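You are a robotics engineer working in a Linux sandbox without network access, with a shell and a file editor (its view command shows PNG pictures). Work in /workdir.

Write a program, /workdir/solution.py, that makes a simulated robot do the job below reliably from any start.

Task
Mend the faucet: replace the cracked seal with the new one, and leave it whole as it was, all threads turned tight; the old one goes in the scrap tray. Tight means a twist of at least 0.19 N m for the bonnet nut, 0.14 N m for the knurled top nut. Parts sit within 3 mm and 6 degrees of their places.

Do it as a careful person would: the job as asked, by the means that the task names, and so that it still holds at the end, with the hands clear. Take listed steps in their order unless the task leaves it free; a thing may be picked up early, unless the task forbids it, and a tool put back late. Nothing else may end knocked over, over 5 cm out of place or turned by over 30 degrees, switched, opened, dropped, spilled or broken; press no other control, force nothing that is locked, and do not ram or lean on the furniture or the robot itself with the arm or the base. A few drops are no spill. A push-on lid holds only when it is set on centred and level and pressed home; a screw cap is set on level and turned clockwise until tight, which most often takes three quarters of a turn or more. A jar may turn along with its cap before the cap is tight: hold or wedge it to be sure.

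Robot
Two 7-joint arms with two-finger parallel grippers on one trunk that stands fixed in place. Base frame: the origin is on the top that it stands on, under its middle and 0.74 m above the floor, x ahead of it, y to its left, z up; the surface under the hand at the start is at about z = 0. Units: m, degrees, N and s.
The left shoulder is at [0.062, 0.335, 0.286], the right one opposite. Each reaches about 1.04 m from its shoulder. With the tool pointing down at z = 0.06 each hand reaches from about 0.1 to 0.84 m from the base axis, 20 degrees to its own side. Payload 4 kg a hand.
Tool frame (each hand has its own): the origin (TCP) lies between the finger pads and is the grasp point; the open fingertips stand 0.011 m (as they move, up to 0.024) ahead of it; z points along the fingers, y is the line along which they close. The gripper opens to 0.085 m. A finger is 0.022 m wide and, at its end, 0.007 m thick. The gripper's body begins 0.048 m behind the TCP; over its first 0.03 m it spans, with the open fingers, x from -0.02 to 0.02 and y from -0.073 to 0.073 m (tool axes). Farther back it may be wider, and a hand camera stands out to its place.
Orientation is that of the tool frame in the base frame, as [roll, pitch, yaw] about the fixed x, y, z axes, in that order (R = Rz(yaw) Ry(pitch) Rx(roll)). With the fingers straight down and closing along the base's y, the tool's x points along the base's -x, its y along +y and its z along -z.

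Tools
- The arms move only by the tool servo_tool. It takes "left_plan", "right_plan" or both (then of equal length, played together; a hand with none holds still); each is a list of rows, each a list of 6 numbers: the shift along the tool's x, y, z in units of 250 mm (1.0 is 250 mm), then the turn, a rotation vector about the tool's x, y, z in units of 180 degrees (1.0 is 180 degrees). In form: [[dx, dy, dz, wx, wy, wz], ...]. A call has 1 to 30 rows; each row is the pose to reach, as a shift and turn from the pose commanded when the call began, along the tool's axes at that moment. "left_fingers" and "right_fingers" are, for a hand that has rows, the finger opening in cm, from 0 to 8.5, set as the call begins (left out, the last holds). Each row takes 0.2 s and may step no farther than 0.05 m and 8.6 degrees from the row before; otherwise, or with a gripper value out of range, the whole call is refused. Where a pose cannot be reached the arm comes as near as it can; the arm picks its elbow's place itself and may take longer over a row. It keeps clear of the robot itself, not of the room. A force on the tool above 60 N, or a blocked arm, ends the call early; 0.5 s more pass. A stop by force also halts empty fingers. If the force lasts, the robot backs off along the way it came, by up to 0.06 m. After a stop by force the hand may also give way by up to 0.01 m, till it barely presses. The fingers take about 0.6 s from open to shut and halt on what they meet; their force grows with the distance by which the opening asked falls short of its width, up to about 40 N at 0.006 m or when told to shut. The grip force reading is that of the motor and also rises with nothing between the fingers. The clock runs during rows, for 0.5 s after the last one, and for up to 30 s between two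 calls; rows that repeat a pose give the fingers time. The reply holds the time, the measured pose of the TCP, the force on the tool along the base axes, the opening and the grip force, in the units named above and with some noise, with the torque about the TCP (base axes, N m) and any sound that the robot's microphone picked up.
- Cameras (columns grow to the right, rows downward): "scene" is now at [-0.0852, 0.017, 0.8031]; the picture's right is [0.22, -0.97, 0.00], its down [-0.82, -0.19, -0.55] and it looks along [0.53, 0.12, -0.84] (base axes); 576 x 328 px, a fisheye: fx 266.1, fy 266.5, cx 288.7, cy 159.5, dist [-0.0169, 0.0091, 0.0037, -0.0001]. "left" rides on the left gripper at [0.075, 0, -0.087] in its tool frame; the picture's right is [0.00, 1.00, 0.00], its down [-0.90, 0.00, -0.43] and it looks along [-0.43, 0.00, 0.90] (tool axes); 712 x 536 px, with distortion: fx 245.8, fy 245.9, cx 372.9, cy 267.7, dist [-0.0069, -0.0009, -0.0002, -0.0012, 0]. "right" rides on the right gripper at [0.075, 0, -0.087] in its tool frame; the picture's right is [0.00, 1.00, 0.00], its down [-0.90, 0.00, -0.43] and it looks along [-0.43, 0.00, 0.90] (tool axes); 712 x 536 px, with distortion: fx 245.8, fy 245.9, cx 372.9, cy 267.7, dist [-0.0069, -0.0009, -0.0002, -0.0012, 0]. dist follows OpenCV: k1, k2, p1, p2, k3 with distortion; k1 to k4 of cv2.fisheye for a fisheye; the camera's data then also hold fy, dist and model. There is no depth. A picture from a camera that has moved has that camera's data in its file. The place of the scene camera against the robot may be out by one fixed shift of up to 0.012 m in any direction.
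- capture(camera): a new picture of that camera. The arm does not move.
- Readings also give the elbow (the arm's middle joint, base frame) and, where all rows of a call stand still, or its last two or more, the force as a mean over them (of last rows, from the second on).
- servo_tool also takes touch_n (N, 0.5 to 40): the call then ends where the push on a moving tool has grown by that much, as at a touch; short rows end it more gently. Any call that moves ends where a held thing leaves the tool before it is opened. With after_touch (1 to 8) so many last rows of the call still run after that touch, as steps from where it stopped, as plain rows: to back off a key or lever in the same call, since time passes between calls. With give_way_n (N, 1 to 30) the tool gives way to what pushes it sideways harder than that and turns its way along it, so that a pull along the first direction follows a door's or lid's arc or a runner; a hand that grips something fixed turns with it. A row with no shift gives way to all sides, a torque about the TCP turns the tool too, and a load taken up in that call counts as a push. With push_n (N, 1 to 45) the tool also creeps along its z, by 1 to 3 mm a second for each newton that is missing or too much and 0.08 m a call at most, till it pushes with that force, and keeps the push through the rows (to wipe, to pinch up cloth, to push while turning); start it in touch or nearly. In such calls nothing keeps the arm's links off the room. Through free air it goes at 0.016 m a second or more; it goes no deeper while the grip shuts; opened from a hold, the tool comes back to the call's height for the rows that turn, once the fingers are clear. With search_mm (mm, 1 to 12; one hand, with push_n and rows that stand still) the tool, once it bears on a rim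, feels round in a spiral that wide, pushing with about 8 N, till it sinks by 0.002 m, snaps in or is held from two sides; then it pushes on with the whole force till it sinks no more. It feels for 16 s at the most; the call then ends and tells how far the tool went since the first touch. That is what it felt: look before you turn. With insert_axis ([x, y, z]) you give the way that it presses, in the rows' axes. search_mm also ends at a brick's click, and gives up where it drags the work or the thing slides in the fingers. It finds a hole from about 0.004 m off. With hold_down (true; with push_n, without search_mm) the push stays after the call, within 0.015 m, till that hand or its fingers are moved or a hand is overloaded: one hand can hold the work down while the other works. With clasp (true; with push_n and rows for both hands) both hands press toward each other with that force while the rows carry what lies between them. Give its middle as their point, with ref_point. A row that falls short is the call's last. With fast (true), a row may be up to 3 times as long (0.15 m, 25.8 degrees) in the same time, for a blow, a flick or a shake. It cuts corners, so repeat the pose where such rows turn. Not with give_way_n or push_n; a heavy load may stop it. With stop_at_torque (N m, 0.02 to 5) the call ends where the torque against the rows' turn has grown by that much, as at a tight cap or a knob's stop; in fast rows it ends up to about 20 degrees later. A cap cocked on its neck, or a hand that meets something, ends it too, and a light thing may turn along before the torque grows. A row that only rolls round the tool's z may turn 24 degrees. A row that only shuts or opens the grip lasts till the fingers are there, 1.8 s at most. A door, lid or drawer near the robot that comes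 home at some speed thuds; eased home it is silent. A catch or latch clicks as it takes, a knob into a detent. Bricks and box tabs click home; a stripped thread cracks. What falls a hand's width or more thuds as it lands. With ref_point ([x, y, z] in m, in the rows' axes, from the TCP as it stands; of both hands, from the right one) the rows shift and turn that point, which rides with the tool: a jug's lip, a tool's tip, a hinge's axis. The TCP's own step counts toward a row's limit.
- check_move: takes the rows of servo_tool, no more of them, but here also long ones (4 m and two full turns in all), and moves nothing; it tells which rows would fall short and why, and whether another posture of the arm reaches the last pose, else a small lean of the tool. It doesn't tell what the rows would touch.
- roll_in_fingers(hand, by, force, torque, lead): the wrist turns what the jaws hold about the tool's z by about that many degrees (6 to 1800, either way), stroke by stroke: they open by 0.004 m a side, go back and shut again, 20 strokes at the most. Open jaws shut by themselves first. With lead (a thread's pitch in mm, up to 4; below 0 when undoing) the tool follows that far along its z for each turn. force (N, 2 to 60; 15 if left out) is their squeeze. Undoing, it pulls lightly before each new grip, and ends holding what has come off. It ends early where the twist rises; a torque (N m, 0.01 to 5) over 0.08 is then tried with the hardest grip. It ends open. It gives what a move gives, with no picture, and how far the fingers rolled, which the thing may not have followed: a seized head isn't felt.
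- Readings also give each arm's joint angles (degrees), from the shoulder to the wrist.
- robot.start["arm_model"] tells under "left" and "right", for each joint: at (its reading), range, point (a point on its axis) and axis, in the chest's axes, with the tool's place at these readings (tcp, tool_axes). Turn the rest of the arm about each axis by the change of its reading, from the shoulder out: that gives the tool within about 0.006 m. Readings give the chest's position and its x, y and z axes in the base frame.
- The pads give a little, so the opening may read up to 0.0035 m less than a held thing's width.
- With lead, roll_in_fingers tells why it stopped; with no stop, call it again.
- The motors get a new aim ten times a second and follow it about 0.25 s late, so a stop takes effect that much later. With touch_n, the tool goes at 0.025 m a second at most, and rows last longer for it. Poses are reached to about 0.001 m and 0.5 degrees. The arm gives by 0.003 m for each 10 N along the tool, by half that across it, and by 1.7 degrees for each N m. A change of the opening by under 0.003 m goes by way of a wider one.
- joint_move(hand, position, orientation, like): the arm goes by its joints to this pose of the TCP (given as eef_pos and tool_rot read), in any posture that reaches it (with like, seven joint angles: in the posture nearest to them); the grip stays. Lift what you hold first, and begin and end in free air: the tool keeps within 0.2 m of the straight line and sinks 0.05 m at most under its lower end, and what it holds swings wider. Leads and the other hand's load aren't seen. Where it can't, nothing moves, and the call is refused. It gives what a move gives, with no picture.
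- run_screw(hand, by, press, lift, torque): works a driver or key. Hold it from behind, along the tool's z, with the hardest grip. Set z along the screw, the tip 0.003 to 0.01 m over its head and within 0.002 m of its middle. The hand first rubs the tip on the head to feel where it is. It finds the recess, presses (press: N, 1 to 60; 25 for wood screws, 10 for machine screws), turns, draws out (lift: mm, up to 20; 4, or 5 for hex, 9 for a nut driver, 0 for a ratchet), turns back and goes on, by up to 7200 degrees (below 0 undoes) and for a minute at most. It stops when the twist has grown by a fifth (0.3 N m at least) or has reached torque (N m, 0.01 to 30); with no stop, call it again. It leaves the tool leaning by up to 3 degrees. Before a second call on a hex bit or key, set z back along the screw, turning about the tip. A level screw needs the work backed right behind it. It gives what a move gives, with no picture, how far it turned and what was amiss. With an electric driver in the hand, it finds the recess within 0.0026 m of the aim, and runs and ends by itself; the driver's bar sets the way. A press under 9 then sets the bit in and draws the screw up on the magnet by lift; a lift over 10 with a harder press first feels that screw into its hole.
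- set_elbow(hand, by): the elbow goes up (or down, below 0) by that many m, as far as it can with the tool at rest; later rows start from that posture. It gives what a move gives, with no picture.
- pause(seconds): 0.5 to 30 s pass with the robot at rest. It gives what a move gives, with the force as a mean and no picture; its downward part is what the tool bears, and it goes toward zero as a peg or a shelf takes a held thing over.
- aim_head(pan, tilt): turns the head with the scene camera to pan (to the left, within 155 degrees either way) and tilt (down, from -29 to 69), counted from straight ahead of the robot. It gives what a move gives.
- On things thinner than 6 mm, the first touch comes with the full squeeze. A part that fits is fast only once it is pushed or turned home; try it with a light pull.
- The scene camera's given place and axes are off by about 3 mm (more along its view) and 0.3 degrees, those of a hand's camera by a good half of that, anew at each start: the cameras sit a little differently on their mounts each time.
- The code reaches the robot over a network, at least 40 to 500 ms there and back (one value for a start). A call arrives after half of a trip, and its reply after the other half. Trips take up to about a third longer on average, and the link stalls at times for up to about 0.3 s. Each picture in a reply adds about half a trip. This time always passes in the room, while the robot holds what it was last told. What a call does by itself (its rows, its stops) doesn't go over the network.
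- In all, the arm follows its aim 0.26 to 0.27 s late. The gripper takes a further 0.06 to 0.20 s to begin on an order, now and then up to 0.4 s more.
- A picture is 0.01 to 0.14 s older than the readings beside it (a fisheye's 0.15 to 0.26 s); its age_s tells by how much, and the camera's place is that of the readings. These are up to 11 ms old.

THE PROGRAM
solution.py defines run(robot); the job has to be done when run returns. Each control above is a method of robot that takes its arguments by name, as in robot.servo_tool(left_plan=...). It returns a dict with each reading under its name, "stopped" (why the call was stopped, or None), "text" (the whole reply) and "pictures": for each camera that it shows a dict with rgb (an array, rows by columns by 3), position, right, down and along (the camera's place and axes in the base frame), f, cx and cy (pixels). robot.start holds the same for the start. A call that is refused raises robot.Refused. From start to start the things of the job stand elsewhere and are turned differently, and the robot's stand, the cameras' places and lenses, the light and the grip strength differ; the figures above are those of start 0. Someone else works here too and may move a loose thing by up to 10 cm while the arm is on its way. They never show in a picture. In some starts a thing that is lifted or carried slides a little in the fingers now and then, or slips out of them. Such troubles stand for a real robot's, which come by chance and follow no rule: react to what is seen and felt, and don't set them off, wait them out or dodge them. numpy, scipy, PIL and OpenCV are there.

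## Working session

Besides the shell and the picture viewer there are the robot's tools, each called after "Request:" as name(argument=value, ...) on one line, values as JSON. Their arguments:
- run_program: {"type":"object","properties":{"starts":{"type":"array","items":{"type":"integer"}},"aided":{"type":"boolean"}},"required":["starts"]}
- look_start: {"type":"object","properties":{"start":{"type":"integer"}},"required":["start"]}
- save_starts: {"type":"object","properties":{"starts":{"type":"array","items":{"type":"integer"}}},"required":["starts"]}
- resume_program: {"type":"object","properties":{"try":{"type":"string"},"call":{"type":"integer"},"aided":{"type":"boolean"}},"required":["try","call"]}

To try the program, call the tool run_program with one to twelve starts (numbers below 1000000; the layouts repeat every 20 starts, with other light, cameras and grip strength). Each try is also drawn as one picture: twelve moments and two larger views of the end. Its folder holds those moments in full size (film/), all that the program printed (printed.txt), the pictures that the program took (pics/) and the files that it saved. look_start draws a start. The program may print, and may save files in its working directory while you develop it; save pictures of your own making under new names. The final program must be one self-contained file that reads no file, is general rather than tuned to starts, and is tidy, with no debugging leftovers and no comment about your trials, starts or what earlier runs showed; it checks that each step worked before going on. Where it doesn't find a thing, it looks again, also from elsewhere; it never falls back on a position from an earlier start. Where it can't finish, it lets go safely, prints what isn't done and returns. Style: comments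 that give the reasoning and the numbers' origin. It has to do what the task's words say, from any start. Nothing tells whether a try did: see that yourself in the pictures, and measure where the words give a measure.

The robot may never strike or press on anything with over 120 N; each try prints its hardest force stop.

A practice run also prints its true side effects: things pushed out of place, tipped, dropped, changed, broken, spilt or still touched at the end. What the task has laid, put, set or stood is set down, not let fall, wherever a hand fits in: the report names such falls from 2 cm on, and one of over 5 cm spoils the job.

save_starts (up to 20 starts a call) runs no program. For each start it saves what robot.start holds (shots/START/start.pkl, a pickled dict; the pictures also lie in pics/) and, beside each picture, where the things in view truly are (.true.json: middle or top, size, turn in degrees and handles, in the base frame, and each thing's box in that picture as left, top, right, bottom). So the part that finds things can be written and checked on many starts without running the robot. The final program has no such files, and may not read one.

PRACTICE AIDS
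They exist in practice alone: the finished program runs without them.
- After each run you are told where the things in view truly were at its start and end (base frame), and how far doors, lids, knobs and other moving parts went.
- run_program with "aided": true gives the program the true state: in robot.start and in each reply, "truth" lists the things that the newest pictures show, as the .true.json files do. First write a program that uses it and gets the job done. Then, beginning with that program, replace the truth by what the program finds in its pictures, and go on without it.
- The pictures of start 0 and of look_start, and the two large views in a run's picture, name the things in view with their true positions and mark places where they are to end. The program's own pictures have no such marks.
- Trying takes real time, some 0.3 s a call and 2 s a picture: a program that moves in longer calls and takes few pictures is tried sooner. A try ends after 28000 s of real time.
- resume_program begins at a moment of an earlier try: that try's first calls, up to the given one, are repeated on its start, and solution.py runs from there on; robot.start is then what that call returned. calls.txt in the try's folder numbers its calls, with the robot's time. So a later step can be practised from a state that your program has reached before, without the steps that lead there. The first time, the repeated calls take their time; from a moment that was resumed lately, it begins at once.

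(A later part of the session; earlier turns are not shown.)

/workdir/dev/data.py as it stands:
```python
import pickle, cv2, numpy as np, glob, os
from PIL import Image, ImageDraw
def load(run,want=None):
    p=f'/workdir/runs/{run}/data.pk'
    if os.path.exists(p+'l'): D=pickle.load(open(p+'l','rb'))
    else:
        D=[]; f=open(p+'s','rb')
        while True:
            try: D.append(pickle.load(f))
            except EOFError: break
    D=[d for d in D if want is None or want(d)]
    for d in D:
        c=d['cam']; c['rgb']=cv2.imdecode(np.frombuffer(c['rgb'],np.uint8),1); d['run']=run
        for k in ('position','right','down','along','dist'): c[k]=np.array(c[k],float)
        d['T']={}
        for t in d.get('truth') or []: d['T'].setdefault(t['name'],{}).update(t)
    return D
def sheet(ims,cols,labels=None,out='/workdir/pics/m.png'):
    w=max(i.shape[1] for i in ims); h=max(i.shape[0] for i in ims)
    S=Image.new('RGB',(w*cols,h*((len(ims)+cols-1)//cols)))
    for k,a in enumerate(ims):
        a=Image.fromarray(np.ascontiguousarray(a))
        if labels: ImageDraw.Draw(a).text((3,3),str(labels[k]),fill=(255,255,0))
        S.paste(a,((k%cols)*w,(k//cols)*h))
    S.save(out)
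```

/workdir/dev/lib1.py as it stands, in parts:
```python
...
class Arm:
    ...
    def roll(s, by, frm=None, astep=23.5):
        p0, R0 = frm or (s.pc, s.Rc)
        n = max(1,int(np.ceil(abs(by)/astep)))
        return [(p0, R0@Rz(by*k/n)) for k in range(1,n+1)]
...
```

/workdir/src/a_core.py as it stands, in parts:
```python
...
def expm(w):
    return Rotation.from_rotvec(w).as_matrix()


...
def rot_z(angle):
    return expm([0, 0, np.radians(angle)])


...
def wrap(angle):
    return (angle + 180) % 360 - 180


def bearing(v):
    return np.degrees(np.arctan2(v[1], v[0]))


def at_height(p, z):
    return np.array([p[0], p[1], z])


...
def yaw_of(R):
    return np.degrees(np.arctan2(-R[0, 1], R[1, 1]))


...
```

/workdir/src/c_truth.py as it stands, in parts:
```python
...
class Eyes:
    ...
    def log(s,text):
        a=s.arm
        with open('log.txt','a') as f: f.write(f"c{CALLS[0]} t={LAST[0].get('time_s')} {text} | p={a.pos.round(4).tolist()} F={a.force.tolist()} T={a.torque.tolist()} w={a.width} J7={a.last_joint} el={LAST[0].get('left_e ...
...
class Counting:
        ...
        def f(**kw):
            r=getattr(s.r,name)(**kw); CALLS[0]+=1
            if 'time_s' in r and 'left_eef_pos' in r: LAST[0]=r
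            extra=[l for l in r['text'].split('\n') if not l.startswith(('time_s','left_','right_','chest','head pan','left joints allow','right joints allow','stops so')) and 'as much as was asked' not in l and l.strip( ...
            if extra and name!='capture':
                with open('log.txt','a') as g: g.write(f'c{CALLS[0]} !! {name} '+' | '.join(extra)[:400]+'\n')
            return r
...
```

View /workdir/pics/m.png

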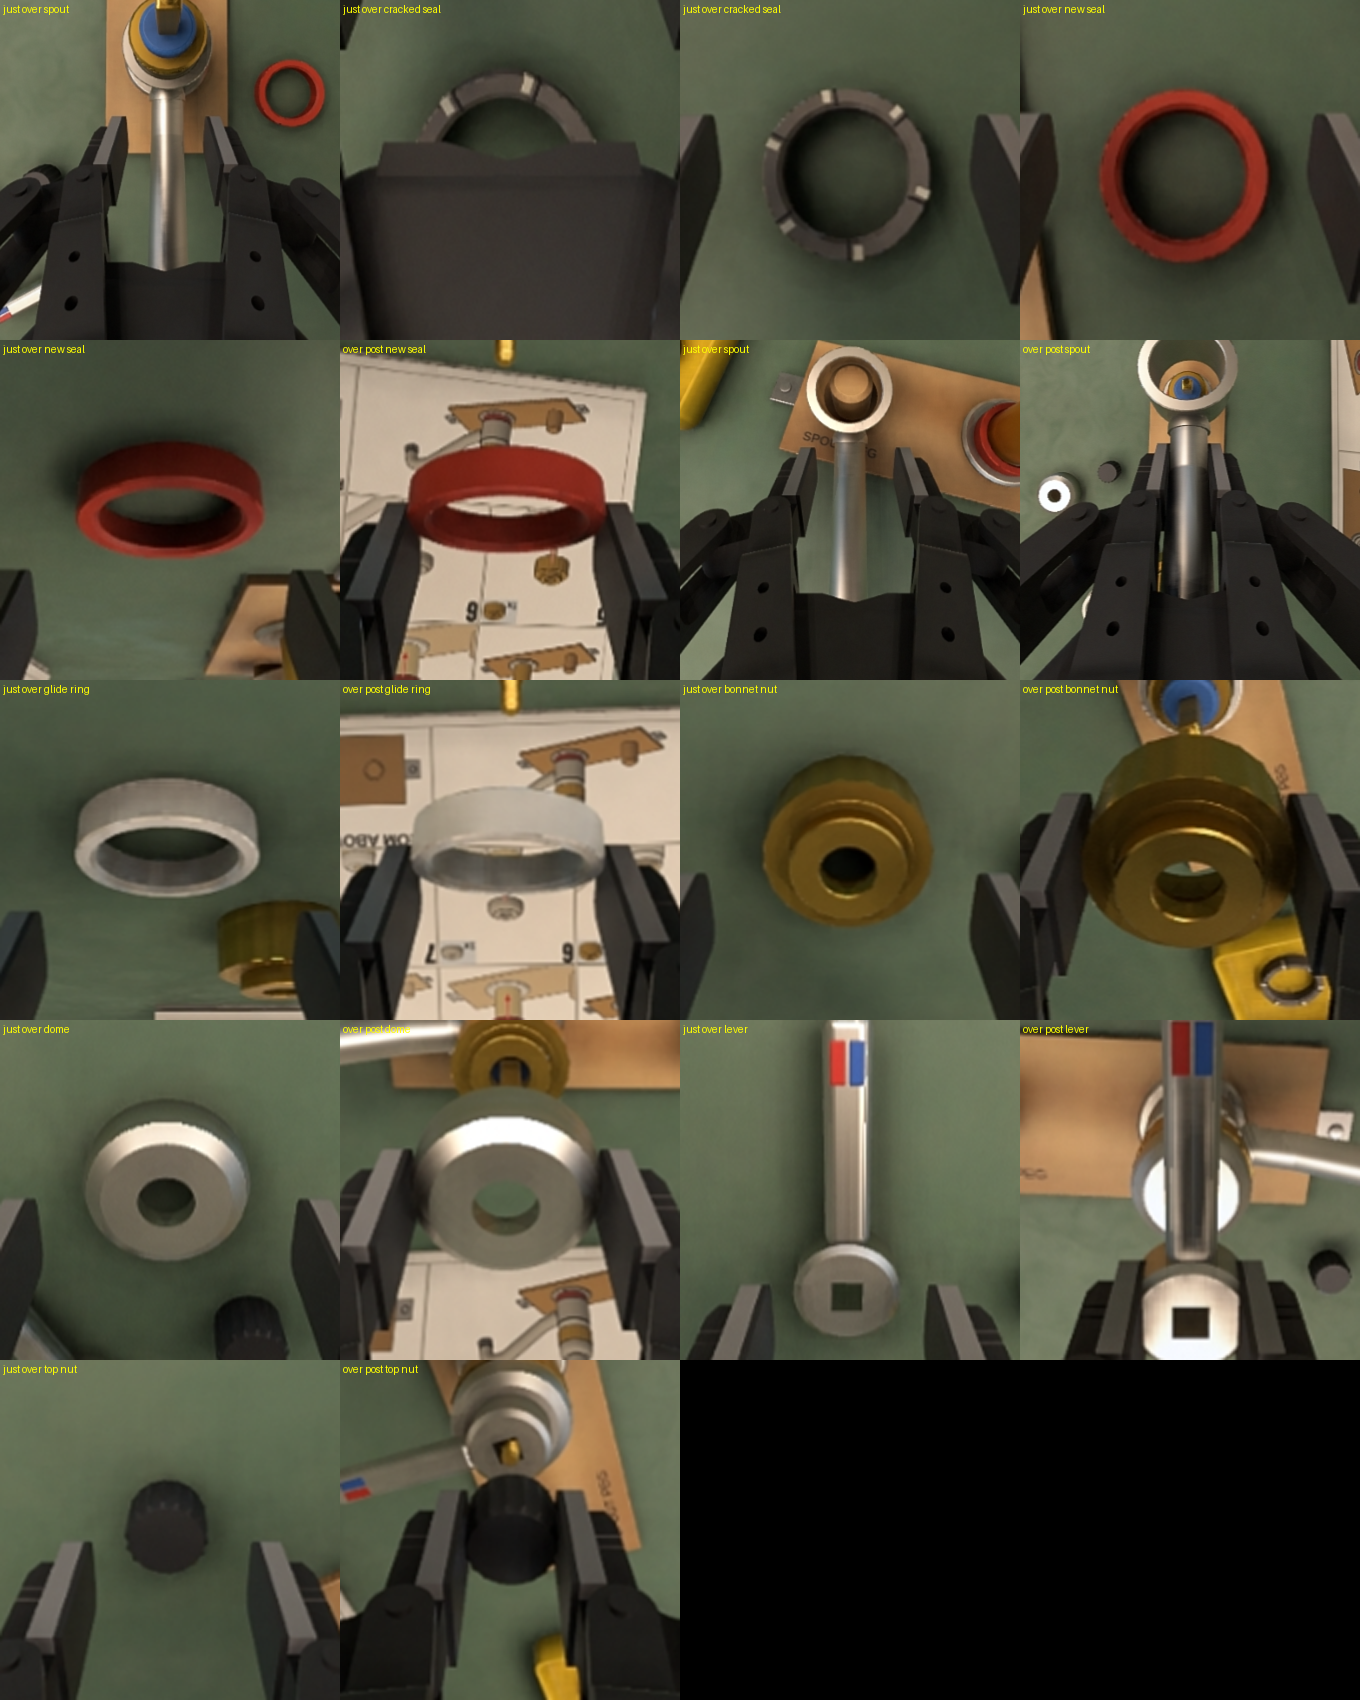

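```bash
mkdir -p /workdir/old && cp -r /workdir/src /workdir/old/src_016 && cd /workdir/src && cat > v_see.py <<'E'


# ---------------------------------------------------------------- pictures

# Colours as (log red/green, log blue/green), counted from the table's: that cancels light and colour cast.
TINTS = {"table": (0, 0), "wood": (0.38, -0.19), "red": (0.95, -0.05), "yellow": (0.28, -0.66), "grey": (0.14, 0.15)}
# Greys are told apart by their brightness, as a log of the table's.
SHADES = {"light": (-0.35, 9), "dark": (-9, 0.1)}


def sample(image, pixels):
    """The image's values at these (column, row) pairs, interpolated; 0 outside."""
    flat = pixels.reshape(-1, 2)
    padded = np.zeros((len(flat) // 1024 + 1, 1024, 2), np.float32)
    padded.reshape(-1, 2)[:len(flat)] = flat
    values = cv2.remap(image, padded, None, cv2.INTER_LINEAR).reshape(-1, *image.shape[2:])
    return values[:len(flat)].reshape(pixels.shape[:-1] + image.shape[2:])


def grid(centre, reach, step):
    ticks = np.arange(-reach, reach + step / 2, step)
    return centre + np.stack([*np.meshgrid(ticks, ticks), np.zeros((len(ticks),) * 2)], -1)


class Picture:
    """A picture, its camera, and how much each pixel looks like each material."""

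    def __init__(self, shot, mount_error=np.zeros(3)):
        self.axes = np.array([shot["right"], shot["down"], shot["along"]])
        self.position = shot["position"] + mount_error @ self.axes
        self.focal, self.centre = np.array([shot["f"], shot["fy"]]), np.array([shot["cx"], shot["cy"]])
        self.lens, self.fisheye = shot["dist"], shot["model"] == "fisheye"
        # The 6 grey levels keep the noise of dark pixels from showing as colour.
        red, green, blue = np.log(cv2.GaussianBlur(shot["rgb"].astype(np.float32), (0, 0), 0.6) + 6).transpose(2, 0, 1)
        self.colour = np.dstack([red - green, blue - green, green])
        self.usable = (shot["rgb"].max(2) > 0).astype(np.float32)
        self.looks = {}

    def project(self, points):
        x, y, z = np.moveaxis((points - self.position) @ self.axes.T, -1, 0)
        x, y, k = x / np.maximum(z, 0.01), y / np.maximum(z, 0.01), self.lens
        r2 = np.minimum(x * x + y * y, 25) + 1e-12
        if self.fisheye:
            angle = np.arctan(np.hypot(x, y) + 1e-9)
            scale = angle * np.polyval([*k[::-1], 1], angle ** 2) / np.tan(angle)
            return np.stack([x * scale, y * scale], -1) * self.focal + self.centre
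        scale = 1 + r2 * (k[0] + r2 * (k[1] + r2 * k[4])) + 2 * (k[2] * y + k[3] * x)
        return np.stack([x * scale + k[3] * r2, y * scale + k[2] * r2], -1) * self.focal + self.centre

    def at(self, image, points):
        return sample(image, self.project(points))

    def hide(self, points):
        """Leaves out what lies within the outline of these points."""
        if ((points - self.position) @ self.axes[2]).min() > 0.01:
            cv2.fillConvexPoly(self.usable, cv2.convexHull(self.project(points).round().astype(np.int32)), 0)

    def weigh_colours(self, ground):
        """Takes the table's colour from the greenest third of these points on the ground."""
        seen = self.at(self.colour, ground)[self.at(self.usable, ground) > 0.99]
        greenness = -seen[:, :2].sum(1)
        table = np.median(seen[greenness >= np.percentile(greenness, 66)], 0)
        table = np.median(seen[np.linalg.norm((seen - table)[:, :2], axis=1) < 0.08], 0)
        self.colour -= table
        distances = np.array([np.hypot(self.colour[..., 0] - u, self.colour[..., 1] - v) for u, v in TINTS.values()])
        odds = np.exp((distances.min(0) - distances) / 0.04)
        self.looks = dict(zip(TINTS, odds / odds.sum(0)))
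        for name, (low, high) in SHADES.items():
            brightness = self.colour[..., 2]
            self.looks[name] = self.looks["grey"] * np.clip(np.minimum(brightness - low, high - brightness) / 0.3 + 0.5, 0, 1)


# ---------------------------------------------------------------- shapes and where they fit

def unit(v):
    return v / (np.linalg.norm(v, axis=-1, keepdims=True) + 1e-12)


def lathe(profile, facets=24):
    """Rings of a turned part from its (radius, height) in mm, counted anticlockwise round its section."""
    angles = (np.arange(facets) + 0.5) * 2 * np.pi / facets
    return np.array([[(r * np.cos(a), r * np.sin(a), z) for a in angles] for r, z in profile]) / 1000


def block(length, width, height):
    return lathe([(0, 0), (1, 0), (1, height), (0, height)], 4) * [length / 2 ** 0.5, width / 2 ** 0.5, 1]


def pipe(path, radius):
    """Rings of a pipe, shut at its far end, along these (x, z) in mm."""
    path = np.array([(x, 0, z) for x, z in path]) / 1000
    along = unit(np.gradient(path, axis=0))
    circle = lathe([(radius, 0)], 12)[0]
    rings = [p + np.outer(circle[:, 0], np.cross([0, 1, 0], t)) + circle[:, 1:2] * [0, 1, 0] for p, t in zip(path, along)]
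    return np.array(rings + [rings[-1] * 0 + path[-1]])


class Shape:
    """A thing's look, and points on the edges of its surface with the normals of the faces that meet there."""

    def __init__(self, look, *meshes, step=0.006):
        self.look, edges = look, []
        for rings in meshes:
            turned = np.roll(rings, -1, 1)
            faces = unit(np.cross(turned[1:] - rings[:-1], rings[1:] - turned[:-1]))
            edges.append(np.stack([rings[:-1], rings[1:], faces, np.roll(faces, 1, 1)], 2).reshape(-1, 4, 3))
            edges.append(np.stack([rings[1:-1], turned[1:-1], faces[:-1], faces[1:]], 2).reshape(-1, 4, 3))
        rows = []
        for a, b, one, other in np.vstack(edges):
            n = int(np.ceil(np.linalg.norm(b - a) / step))
            if one @ other < 0.999:
                rows += [(a + (b - a) * (k + 0.5) / n, (b - a) / n, one, other) for k in range(n)]
        self.points, self.runs, self.one, self.other = np.moveaxis(np.array(rows), 1, 0)
        self.sharp = (self.one * self.other).sum(1) < 0.8

    def match(self, picture, feet, turns, span):
        """For each pose: (agreement, length) summed over the edges that the picture should show.

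        Pixels `span` to either side of an edge should differ, and along the outline the inner one
        should have the thing's look and the outer one not. Agreement is at most 2 for each length.
        """
        eyes = np.einsum("nij,ni->nj", turns, picture.position - feet)
        faced = [eyes @ normals.T > (normals * self.points).sum(1) for normals in (self.one, self.other)]
        pose, edge = np.nonzero((faced[0] != faced[1]) | (faced[0] & self.sharp))
        outline = faced[0][pose, edge] != faced[1][pose, edge]
        sight = eyes[pose] - self.points[edge]
        across = np.cross(self.runs[edge], unit(sight))
        length = np.linalg.norm(across, axis=1)
        outward = np.sign((across * (self.one + self.other)[edge]).sum(1))
        across *= (outward * span * np.linalg.norm(sight, axis=1) / picture.focal[0] / (length + 1e-9))[:, None]
        sides = np.stack([self.points[edge] - across, self.points[edge] + across])
        layers = np.dstack([picture.colour, picture.looks[self.look], picture.usable])
        pixels = picture.project(feet[pose] + np.einsum("nij,snj->sni", turns[pose], sides))
        inner, outer = sample(layers[..., :4], pixels)
        length = length * (sample(picture.usable, pixels).min(0) > 0.99)
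        contrast = np.linalg.norm((inner - outer)[:, :3] * [2, 2, 1], axis=1)
        agreement = contrast / (contrast + 0.3) + outline * (inner[:, 3] - outer[:, 3])
        return np.bincount(pose, agreement * length, len(feet)), np.bincount(pose, length, len(feet))

    def score(self, pictures, feet, turns, span):
        agreement, length = np.sum([self.match(p, feet, turns, span) for p in pictures], 0)
        return agreement / (length + 0.02 * len(pictures))

    def fit(self, pictures, feet, turns, spread, spans=(4, 4, 2.5, 2.5, 1.5, 1.5, 1, 1, 1, 1)):
        """The best (score, foot, turn) near these poses, by random search that narrows from round to round.
        `spread` is its first width along and about the base's axes, in m and degrees."""
        random, middle = np.random.default_rng(0), self.points.mean(0)
        feet, turns = np.reshape(feet, (-1, 3)), np.reshape(turns, (-1, 3, 3))
        for k, span in enumerate(spans):
            best = np.argsort(-self.score(pictures, feet, turns, span))[:max(24 >> k // 2, 3)]
            chosen = np.resize(best, 240)
            steps = random.normal(size=(240, 6)) * spread * 0.72 ** k
            steps[:len(best)] = 0
            centres = feet[chosen] + turns[chosen] @ middle + steps[:, :3]
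            turns = expm(np.radians(steps[:, 3:])) @ turns[chosen]
            feet = centres - turns @ middle
        scores = self.score(pictures, feet, turns, spans[-1])
        return scores.max(), feet[scores.argmax()], turns[scores.argmax()]
E
cat > /workdir/dev/vt.py <<'E'
import sys,os,time,pickle; sys.path.insert(0,'/workdir/dev')
from data import load, sheet
import glob
exec(open('/workdir/src/a_core.py').read()); exec(open('/workdir/src/v_see.py').read())
N={'top nut':'knurled top nut','lever':'faucet lever','dome':'dome trim','bonnet nut':'bonnet nut','glide ring':'glide ring','spout':'swivel spout','cracked seal':'cracked seal','new seal':'new seal'}
RUNS=sorted(os.path.basename(p) for p in glob.glob('/workdir/runs/01[56]_*'))
def pic(d,mount=np.zeros(3),around=None):
    p=Picture(d['cam'],mount); p.rgb=d['cam']['rgb']
    if not p.fisheye: p.usable[int(p.centre[1])+14:]=0
    p.weigh_colours(grid(at_height(d['p'] if around is None else around,0),0.25,0.005)); return p
def draw(p,shape,foot,Q,h=60,size=300,at=None,im=None):
    eye=Q.T@(p.position-foot); f=[n@eye>(n*shape.points).sum(1) for n in (shape.one,shape.other)]
    v=(f[0]!=f[1])|(f[0]&shape.sharp); uv=p.project(foot+shape.points@Q.T); c=uv.mean(0) if at is None else at
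    if im is None: im=cv2.resize(cv2.getRectSubPix(p.rgb,(2*h,2*h),tuple(map(float,c))),(size,size),interpolation=cv2.INTER_CUBIC)
    for q,o in zip(uv[v],(f[0]!=f[1])[v]):
        x,y=((q-c+h)*size/(2*h)-0.5); cv2.circle(im,(int(round(x)),int(round(y))),1,(0,255,255) if o else (255,0,255),-1)
    return im
E
cat > /tmp/v3.py <<'E'
exec(open('/workdir/dev/vt.py').read())
B=Shape('wood',block(216,88,6))
M={}
for run in RUNS:
    D=load(run,lambda d:d['tag'] in('v45','v135','v225','v315'))
    t=D[0]['T']['knurled top nut']; ax=at_height(t['centre'],0); Q=rot_z(t['yaw'])
    t0=time.time(); R=[]
    for d in D:
        p=pic(d); s,f,q=B.fit([p],ax+Q@[-0.037,0,0],Q,[0.003,0.003,0.003,0,0,1]); R.append((s,f+q@[0.037,0,0],bearing(q[:,0]),p))
    m=np.mean([r[1] for r in R],0); m0=at_height(m,0)
    offs=np.array([r[3].axes@(m0-r[1]) for r in R])
    M[run]=offs.mean(0)
    print(run,'score',np.round([r[0] for r in R],2),'axis err',(1000*Q.T@(m0-ax)).round(1),'z',round(1000*m[2],1),'head',np.round([wrap(r[2]-t['yaw']) for r in R],1),'mount',(1000*offs.mean(0)).round(1),'sd',(1000*offs.std(0)).round(1),round(time.time()-t0,1))
pickle.dump(M,open('/tmp/mounts.pk','wb'))
sheet([draw(r[3],B,r[1]-rot_z(r[2])@[0.037,0,0],rot_z(r[2]),130,600) for r in R],2)
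E
python3 /tmp/v3.py
```

```text
015_start20 score [1.13 1.08 1.   1.1 ] axis err [-2.4  0.3  0. ] z 7.9 head [-0.3 -0.1 -0.2  0.1] mount [-0.9  0.1  8.8] sd [0.7 0.3 1. ] 2.9
015_start21 score [1.1  1.04 0.98 1.06] axis err [-1.4  0.2  0. ] z 2.6 head [-0.2 -0.  -0.3  0.2] mount [ 2.  -1.6  2.1] sd [0.4 0.6 1.3] 2.8
015_start22 score [1.11 1.05 1.   1.06] axis err [-2.1  0.6  0. ] z 4.3 head [-0.1  0.1 -0.1  0.2] mount [ 3.4 -0.2  4.7] sd [0.9 0.4 0.9] 2.9
015_start23 score [1.16 1.09 1.02 1.11] axis err [-1.6  0.4  0. ] z 5.4 head [-0.3 -0.1 -0.2 -0. ] mount [ 0.3 -0.6  5.6] sd [0.6 0.5 1.2] 2.9
015_start24 score [1.15 1.09 1.02 1.11] axis err [-1.3  0.7  0. ] z 8.8 head [-0.2  0.  -0.2  0.1] mount [ 0.4 -1.8  8.9] sd [0.6 0.5 1.1] 3.0
015_start25 score [1.15 1.09 1.02 1.11] axis err [-2.9  0.9  0. ] z 6.1 head [-0.1  0.  -0.   0.1] mount [-1.2 -0.1  6.7] sd [0.6 0.5 1.3] 2.9
015_start29 score [1.1  1.04 0.97 1.04] axis err [-1.9  0.5  0. ] z 7.0 head [-0.2  0.1 -0.2  0.2] mount [-0.5 -0.9  7.3] sd [0.7 0.3 0.8] 2.9
015_start33 score [1.13 1.06 1.   1.09] axis err [-1.9 -0.6  0. ] z 2.6 head [-0.   0.2 -0.2  0.1] mount [-0.6  1.2  3.4] sd [0.4 0.3 0.6] 2.6
015_start35 score [1.16 1.09 1.02 1.12] axis err [-2.5 -0.2  0. ] z 5.8 head [-0.1  0.1 -0.1  0.2] mount [-1.1 -1.7  5.6] sd [0.5 0.4 0.8] 2.2
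015_start36 score [1.14 1.09 1.04 1.12] axis err [-2.4  0.5  0. ] z 5.8 head [-0.1  0.2 -0.1  0.2] mount [ 1.6 -0.4  6.2] sd [0.6 0.4 1.1] 2.6
015_start37 score [1.09 1.03 0.97 1.04] axis err [-1.9  0.8  0. ] z 7.1 head [-0.2  0.1 -0.2  0.2] mount [1.3 0.4 8.1] sd [0.7 0.5 1.2] 2.6
015_start39 score [1.14 1.07 1.01 1.1 ] axis err [-1.8  0.6  0. ] z 5.1 head [0.1 0.3 0.1 0.3] mount [-1.5  0.3  5.8] sd [0.7 0.4 0.9] 2.4
016_start22 score [1.11 1.05 1.   1.05] axis err [-2.2  0.4  0. ] z 4.3 head [-0.1  0.1 -0.1  0.2] mount [ 3.4 -0.1  4.7] sd [0.8 0.5 1.2] 2.3
016_start26 score [1.14 1.08 1.02 1.1 ] axis err [-2.7  0.   0. ] z 7.6 head [-0.1  0.  -0.1  0.1] mount [-1.   0.2  8.5] sd [0.6 0.4 1. ] 2.5
016_start27 score [1.13 1.06 1.   1.08] axis err [-2.2 -0.7  0. ] z 7.7 head [-0.1  0.2 -0.   0.3] mount [ 2.3 -0.5  8.3] sd [0.7 0.5 1.1] 2.4
016_start28 score [1.09 1.05 0.99 1.06] axis err [-1.4 -0.8  0. ] z 8.8 head [-0.   0.2  0.   0.4] mount [ 2.  -0.4  9.5] sd [0.9 0.5 1.2] 2.5
016_start30 score [1.04 1.03 0.99 1.02] axis err [-0.9  0.2  0. ] z 10.0 head [-0.4  0.1 -0.4  0.2] mount [-0.9 -1.3 10.4] sd [1.  0.6 1.3] 2.3
016_start31 score [1.15 1.07 1.02 1.1 ] axis err [-2.9 -0.1  0. ] z 5.7 head [-0.1  0.1  0.   0.2] mount [-0.9 -1.2  5.7] sd [0.5 0.4 0.8] 2.4
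016_start32 score [1.1  1.05 0.99 1.06] axis err [-2.9  0.2  0. ] z 6.2 head [-0.1  0.1  0.   0.1] mount [ 1.2 -0.8  6.5] sd [0.6 0.3 1. ] 2.7
016_start34 score [1.16 1.08 1.02 1.1 ] axis err [-1.7 -0.2  0. ] z 5.8 head [0.1 0.3 0.1 0.3] mount [-0.3  0.5  6.6] sd [0.4 0.4 1. ] 2.5
016_start35 score [1.16 1.09 1.03 1.12] axis err [-2.8 -0.3  0. ] z 5.5 head [-0.1  0.1 -0.1  0.2] mount [-1.2 -1.5  5.4] sd [0.6 0.3 0.8] 2.5
016_start38 score [1.15 1.09 1.04 1.13] axis err [-1.8 -0.   0. ] z 4.0 head [-0.4 -0.1 -0.3 -0. ] mount [ 0.2 -0.4  4.2] sd [0.5 0.7 1.2] 2.7
016_start42 score [1.14 1.07 1.02 1.11] axis err [-1.2  1.   0. ] z 2.5 head [-0.2 -0.1 -0.3 -0.1] mount [-0.5 -0.5  2.5] sd [0.6 0.6 1.3] 2.5
016_start43 score [1.14 1.07 1.01 1.09] axis err [-1.8 -1.1  0. ] z 9.0 head [-0.2 -0.  -0.2  0.1] mount [ 0.4 -0.7  9.6] sd [0.6 0.3 0.8] 2.6
```

View /workdir/pics/m.png

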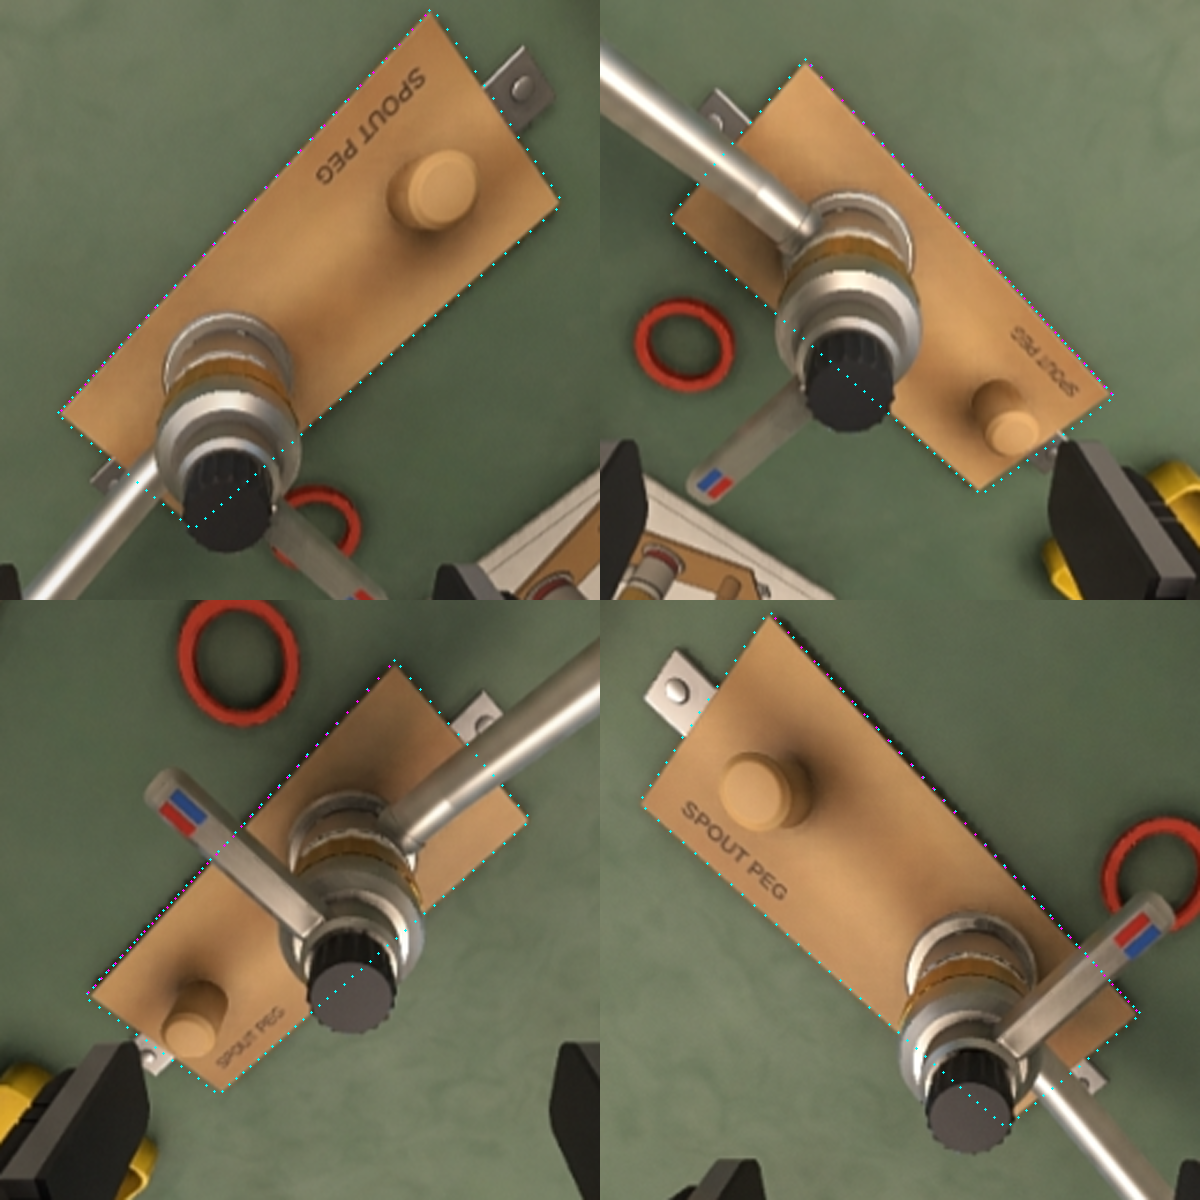

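```bash
cat > /tmp/v3.py <<'E'
exec(open('/workdir/dev/vt.py').read())
B=Shape('wood',block(220,90,0.1)+[0,0,0.006],step=0.004)
M={}; E=[]
for run in RUNS:
    D=load(run,lambda d:d['tag'] in('v45','v135','v225','v315'))
    t=D[0]['T']['knurled top nut']; ax=at_height(t['centre'],0); Q=rot_z(t['yaw'])
    t0=time.time(); R=[]
    for d in D:
        p=pic(d); s,f,q=B.fit([p],ax+Q@[-0.04,0,0],Q,[0.003,0.003,0.003,0,0,1]); R.append((s,f+q@[0.04,0,0],bearing(q[:,0]),p))
    m=np.mean([r[1] for r in R],0); m0=at_height(m,0)
    offs=np.array([r[3].axes@(m0-r[1]) for r in R])
    M[run]=offs.mean(0); E.append([*(1000*Q.T@(m-ax)),*(1000*offs.mean(0))])
    print(run,'score',np.round([r[0] for r in R],2),'axis err',(1000*Q.T@(m-ax)).round(1),'head',np.round(np.mean([wrap(r[2]-t['yaw']) for r in R]),2),'mount',(1000*offs.mean(0)).round(1),'sd',(1000*offs.std(0)).round(1),'felt',(1000*Q.T@(load(run,lambda d:d['tag']=='before')[0]['axis']-ax)).round(1)[:2])
pickle.dump(M,open('/tmp/mounts.pk','wb')); print(np.mean(E,0),np.std(E,0))
E
python3 /tmp/v3.py
```

```text
015_start20 score [1.14 1.07 1.   1.1 ] axis err [-0.1  0.3  2.5] head -0.08 mount [-0.8  1.1  3.3] sd [0.7 0.3 0.9] felt [ 0.1 -0.1]
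015_start21 score [1.1  1.04 0.97 1.06] axis err [ 0.9  0.2 -2.5] head -0.03 mount [ 2.  -0.7 -3.1] sd [0.5 0.4 0.9] felt [ 0.  -0.2]
015_start22 score [1.12 1.03 0.98 1.06] axis err [ 0.2  0.6 -1.8] head 0.09 mount [ 3.5  1.3 -1.3] sd [0.6 0.3 0.7] felt [-0.   0.1]
015_start23 score [1.17 1.08 1.02 1.11] axis err [0.8 0.4 0. ] head -0.15 mount [0.3 0.4 0.2] sd [0.7 0.4 1. ] felt [-0.2 -0.1]
015_start24 score [1.16 1.08 1.01 1.11] axis err [0.9 0.7 3.8] head -0.01 mount [ 0.5 -0.9  3.8] sd [0.7 0.5 1. ] felt [ 0.  -0.1]
015_start25 score [1.16 1.07 1.01 1.11] axis err [-0.5  0.9  0.2] head -0.02 mount [-1.2  1.2  0.8] sd [0.5 0.4 0.9] felt [ 0.  -0.4]
015_start29 score [1.11 1.03 0.97 1.05] axis err [0.4 0.4 2.1] head -0.04 mount [-0.5 -0.1  2.3] sd [0.7 0.4 1.1] felt [-0.   0.1]
015_start33 score [1.14 1.05 0.99 1.1 ] axis err [ 0.4 -0.7 -2.5] head -0.02 mount [-0.6  2.2 -1.7] sd [0.5 0.4 0.9] felt [ 0.2 -0.1]
015_start35 score [1.17 1.08 1.02 1.12] axis err [-0.3 -0.2  0.6] head 0.02 mount [-1.1 -0.7  0.4] sd [0.4 0.4 0.8] felt [ 0.1 -0.1]
015_start36 score [1.15 1.08 1.03 1.12] axis err [-0.1  0.6  0.7] head 0.09 mount [1.7 0.4 1. ] sd [0.7 0.4 1.1] felt [ 0.1 -0.2]
015_start37 score [1.1  1.02 0.96 1.05] axis err [0.3 0.8 2. ] head -0.02 mount [1.2 1.4 2.9] sd [0.7 0.6 1.3] felt [-0.   0.2]
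015_start39 score [1.14 1.06 0.99 1.1 ] axis err [ 0.5  0.6 -0.3] head 0.15 mount [-1.6  1.4  0.3] sd [0.6 0.5 0.9] felt [-0.2  0. ]
016_start22 score [1.12 1.04 0.99 1.06] axis err [ 0.2  0.4 -1.3] head 0.08 mount [ 3.4  1.1 -1. ] sd [0.7 0.4 1. ] felt [-0. -0.]
016_start26 score [1.15 1.07 1.   1.11] axis err [-0.5  0.1  2.2] head -0.01 mount [-1.1  1.2  3. ] sd [0.6 0.3 0.8] felt [-0.1  0. ]
016_start27 score [1.14 1.05 0.99 1.08] axis err [ 0.  -0.8  2.1] head 0.1 mount [2.4 0.7 2.7] sd [0.6 0.4 1.1] felt [-0.  -0.4]
016_start28 score [1.11 1.04 0.98 1.06] axis err [ 0.7 -0.8  3.2] head 0.15 mount [2.2 0.7 3.9] sd [0.9 0.4 0.9] felt [ 0.1 -0.4]
016_start30 score [1.06 1.02 0.99 1.03] axis err [1.2 0.1 4.5] head -0.2 mount [-0.9 -0.1  5. ] sd [0.8 0.7 1.5] felt [ 0.3 -0.2]
016_start31 score [1.16 1.06 1.   1.1 ] axis err [-0.7 -0.1  0.7] head 0.08 mount [-1.  -0.3  0.6] sd [0.5 0.5 0.9] felt [0.  0.1]
016_start32 score [1.12 1.04 0.99 1.07] axis err [-0.6  0.2  1. ] head -0.0 mount [1.1 0.1 1.1] sd [0.7 0.4 0.9] felt [-0.1 -0. ]
016_start34 score [1.16 1.06 1.   1.1 ] axis err [ 0.8 -0.2  0. ] head 0.22 mount [-0.2  1.8  0.9] sd [0.3 0.3 0.6] felt [0.3 0.1]
016_start35 score [1.16 1.08 1.02 1.12] axis err [-0.6 -0.3  0.8] head 0.03 mount [-1.  -0.7  0.5] sd [0.6 0.4 1.1] felt [ 0.1 -0. ]
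016_start38 score [1.16 1.09 1.03 1.13] axis err [ 0.5 -0.  -1. ] head -0.19 mount [ 0.2  0.5 -0.9] sd [0.6 0.7 1.3] felt [ 0. -0.]
016_start42 score [1.15 1.07 1.   1.11] axis err [ 1.1  1.  -2.9] head -0.15 mount [-0.4  0.5 -3. ] sd [0.6 0.4 1. ] felt [-0.2 -0.1]
016_start43 score [1.16 1.06 1.   1.1 ] axis err [ 0.3 -1.1  3.8] head -0.08 mount [0.4 0.2 4.3] sd [0.6 0.3 0.8] felt [ 0.1 -0.1]
[0.244127   0.12810173 0.7547533  0.34751821 0.52566998 1.08648966] [0.55392989 0.55817808 2.04190416 1.47934641 0.82983457 2.18956046]
```

```bash
cat > /tmp/v4.py <<'E'
exec(open('/workdir/dev/vt.py').read())
M=pickle.load(open('/tmp/mounts.pk','rb'))
def ring(o,i,h): return lathe([(i,0),(o,0),(o,h),(i,h),(i,0),(o,0)])
def mk(name,v):
    if name=='top nut': return Shape('dark',lathe([(0,0),(v[0],0),(v[0],v[1]),(0,v[1])]))
    if name=='new seal': return Shape('red',ring(*v))
    if name=='cracked seal': return Shape('dark',ring(*v))
    if name=='glide ring': return Shape('light',ring(*v))
    if name=='dome': return Shape('light',lathe([(0,0),(v[0],0),(v[0],v[1]),(v[2],v[3]),(v[4],v[3]),(v[4],v[3]-3)]))
    if name=='bonnet nut': return Shape('yellow',lathe([(0,0),(v[0],0),(v[0],v[1]),(v[2],v[1]),(v[2],v[3]),(v[4],v[3]),(v[4],v[3]-3)]))
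    if name=='lever': return Shape('light',lathe([(0,0),(v[0],0),(v[0],v[1]),(0,v[1])]),lathe([(v[2],v[1]+1e-3),(v[2]-1,v[1]),(v[2]-1,v[1]-3)],4),block(v[3]-14,v[4],v[5])+[(v[3]+14)/2000,0,v[6]/1000])
V={'top nut':[12,17],'new seal':[24,18.5,10],'cracked seal':[24,18.5,10],'glide ring':[23.5,18,11],'dome':[24,11,18.5,17,8],'bonnet nut':[25,20,16,28,8],'lever':[14.5,17,7.3,72,11,7,8]}
S={k:[] for k in V}
for run in RUNS:
    for d in load(run,lambda d:d['tag'] in('locate','just over') and d['part'] in V):
        t=d['T'].get(N[d['part']])
        if not t or len(S[d['part']])>=12 or (d['tag']=='just over' and d['part']=='cracked seal'): continue
        f=at_height(t['centre'],0); Q=np.eye(3)
        if d['part']=='lever': Q=rot_z(t['yaw']+90); f=f-0.03*Q[:,0]
        S[d['part']].append([pic(d,M[run]),f,Q,f.copy()])
ims=[]
for name,v in V.items():
    v=np.array(v,float)
    for it in range(2):
        sh=mk(name,v)
        for s in S[name]: _,s[1],s[2]=sh.fit([s[0]],s[1],s[2],[0.001,0.001,0,0,0,1.5*(name=='lever')],(1.5,1,1,1,1))
        def tot(v):
            sh=mk(name,v); return np.mean([sh.score([s[0]],s[1][None],s[2][None],1)[0] for s in S[name]])
        for k in range(len(v)):
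            c=[v+np.eye(len(v))[k]*e for e in (0,-2,-1,-0.5,0.5,1,2)]; v=c[int(np.argmax([tot(x) for x in c]))]
    print(name,len(S[name]),V[name],'->',v,round(tot(v),2),'err',np.round([1000*np.linalg.norm(s[1]-s[3]) for s in S[name]],1))
    sh=mk(name,v)
    for s in S[name][:3]: ims.append(draw(s[0],sh,s[1],s[2],50 if name!='lever' else 90,330))
sheet(ims,6)
E
time python3 /tmp/v4.py
```

```text
top nut 2 [12, 17] -> [11.5 13. ] 0.7 err [0.9 0.8]
new seal 12 [24, 18.5, 10] -> [24.  18.5  9. ] 1.0 err [1.1 2.3 1.4 2.  0.  0.  1.3 1.2 2.1 3.2 2.4 3.3]
cracked seal 7 [24, 18.5, 10] -> [24.  18.5 10. ] 0.0 err [0. 0. 0. 0. 0. 0. 0.]
glide ring 12 [23.5, 18, 11] -> [23.5 18.5 10.5] 0.98 err [0.9 0.4 1.8 2.  0.8 1.  0.4 0.8 0.8 1.8 2.2 0.9]
dome 6 [24, 11, 18.5, 17, 8] -> [23.5 10.  18.5 17.   8. ] 0.62 err [1.  1.  1.7 1.6 0.8 5.4]
bonnet nut 10 [25, 20, 16, 28, 8] -> [25.  20.  16.5 28.   8. ] 0.8 err [1.6 0.9 2.8 2.4 1.9 1.7 2.7 3.  0.4 0.6]
lever 2 [14.5, 17, 7.3, 72, 11, 7, 8] -> [12.5 17.5  7.3 75.  11.   6.5  8. ] 0.85 err [1.2 2.8]
real	1m0.253s
user	0m58.486s
sys	0m1.839s
```

View /workdir/pics/m.png

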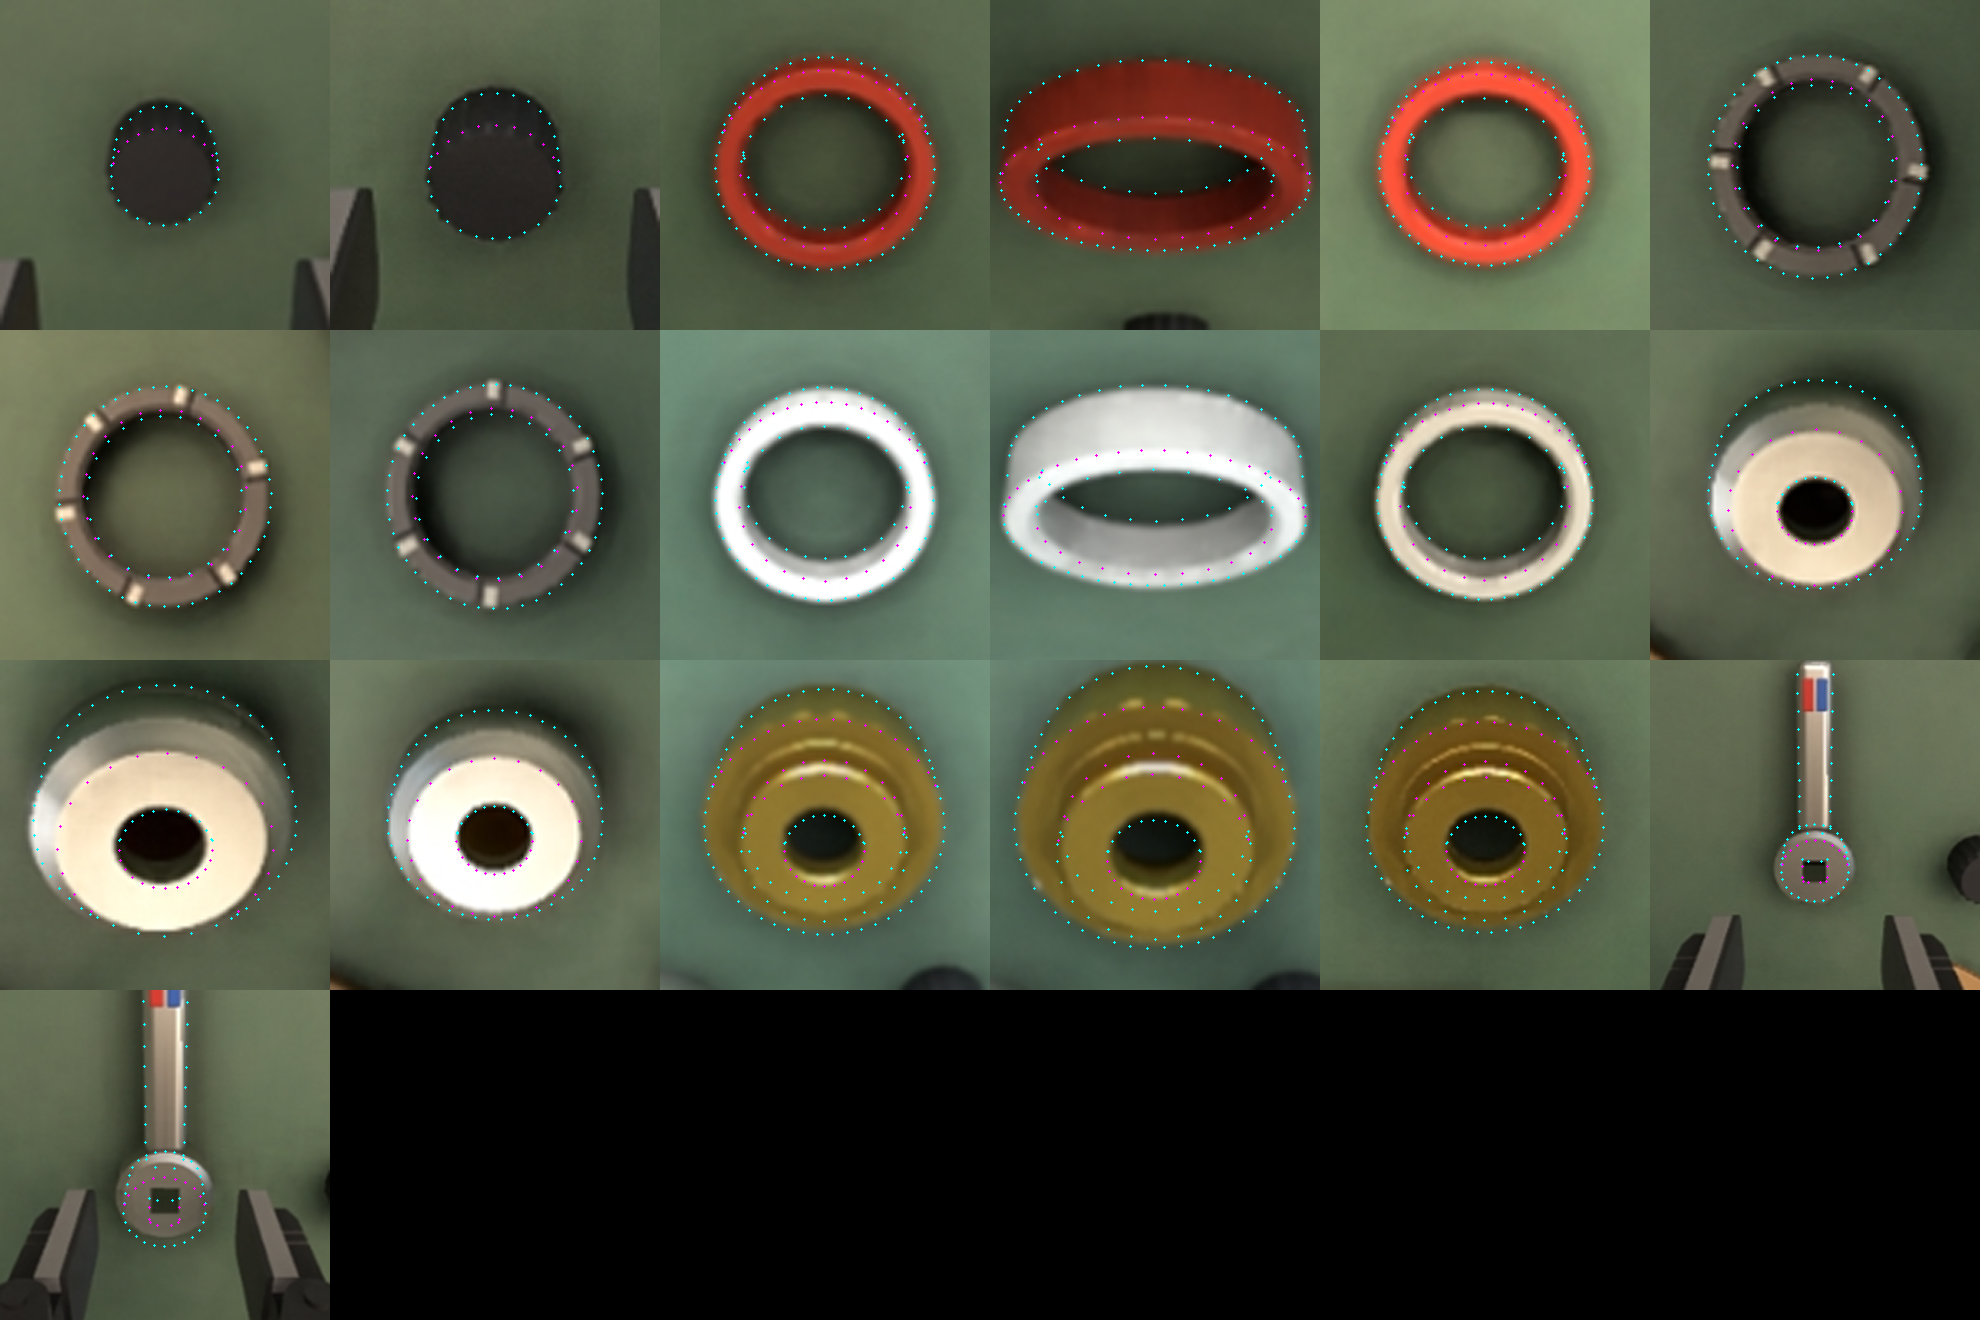

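```bash
cat >> /workdir/dev/vt.py <<'E'
def ring(o,i,h): return lathe([(i,0),(o,0),(o,h),(i,h),(i,0),(o,0)])
SH={'top nut':Shape('dark',lathe([(0,0),(11.8,0),(11.8,17),(0,17)])),'new seal':Shape('red',ring(24,18.5,10)),'cracked seal':Shape('dark',ring(24,18.5,10)),'glide ring':Shape('light',ring(23.5,18.5,11)),
'dome':Shape('light',lathe([(0,0),(23.5,0),(23.5,10),(18.5,17),(8,17),(8,14)])),'bonnet nut':Shape('yellow',lathe([(0,0),(25,0),(25,20),(16.5,20),(16.5,28),(8,28),(8,25)])),
'lever':Shape('light',lathe([(0,0),(14.5,0),(14.5,15),(12.5,17),(0,17)]),lathe([(7.3,17.001),(6.3,17),(6.3,14)],4),block(61,11,7)+[0.0445,0,0.008])}
E
cat > /tmp/v5.py <<'E'
exec(open('/workdir/dev/vt.py').read())
M=pickle.load(open('/tmp/mounts.pk','rb'))
for run in RUNS[:14]:
    out=[]
    for d in load(run,lambda d:d['tag'] in('locate','parked','high over') and d['part'] in ('new seal','glide ring')):
        t=d['T'].get(N[d['part']])
        if not t: continue
        f=at_height(t['centre'],0); p=pic(d,M[run]); s,g,_=SH[d['part']].fit([p],f,np.eye(3),[0.002,0.002,0,0,0,0],(2.5,1.5,1,1,1,1))
        e=1000*rot_z(yaw_of(d['R'])).T@(g-f)
        out.append(f"{d['tag'][:1]}{d['part'][:1]} {e[0]:.1f},{e[1]:.1f}")
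    print(run[-7:],(1000*M[run]).round(1),' | '.join(out))
E
time python3 /tmp/v5.py
```

```text
start20 [-0.8  1.1  3.3] pg 1.1,-0.8 | hn 0.4,-0.2 | ln 0.8,0.1
start21 [ 2.  -0.7 -3.1] pg 1.2,0.0 | hn 0.9,-1.3 | ln 0.6,-1.0
start22 [ 3.5  1.3 -1.3] pg 1.2,0.6
start23 [0.3 0.4 0.2] pg 0.4,0.2 | hn 0.0,0.0 | ln 0.0,0.0 | pn 0.0,0.0 | hn -0.5,-1.2 | ln -0.3,-1.2
start24 [ 0.5 -0.9  3.8] pg 1.3,-0.3 | hn 1.7,0.1 | ln 1.5,0.8
start25 [-1.2  1.2  0.8] pg -1.2,-0.9 | hn 2.1,0.7 | ln 1.9,0.5
start29 [-0.5 -0.1  2.3] pg 1.1,-0.0 | hn 1.1,0.4 | ln 1.3,0.4
start33 [-0.6  2.2 -1.7] pg 0.3,0.1 | hn 0.3,0.2 | ln 0.6,0.7
start35 [-1.1 -0.7  0.4] pg 0.4,1.0 | hn -0.3,0.7 | ln 0.0,0.6
start36 [1.7 0.4 1. ] pg 1.1,0.7 | hn 1.0,-0.0 | ln 1.1,0.6
start37 [1.2 1.4 2.9] pg 1.7,-0.4 | hn 1.0,0.1 | ln 1.6,-0.2
start39 [-1.6  1.4  0.3] pg 1.4,0.3 | hn 1.2,-0.4 | ln 1.0,-0.2
start22 [ 3.4  1.1 -1. ] pg 1.7,0.4 | hn 1.1,0.1 | ln 1.6,0.3
start26 [-1.1  1.2  3. ] pg 0.3,0.5
real	0m16.768s
user	0m16.326s
sys	0m0.473s
```

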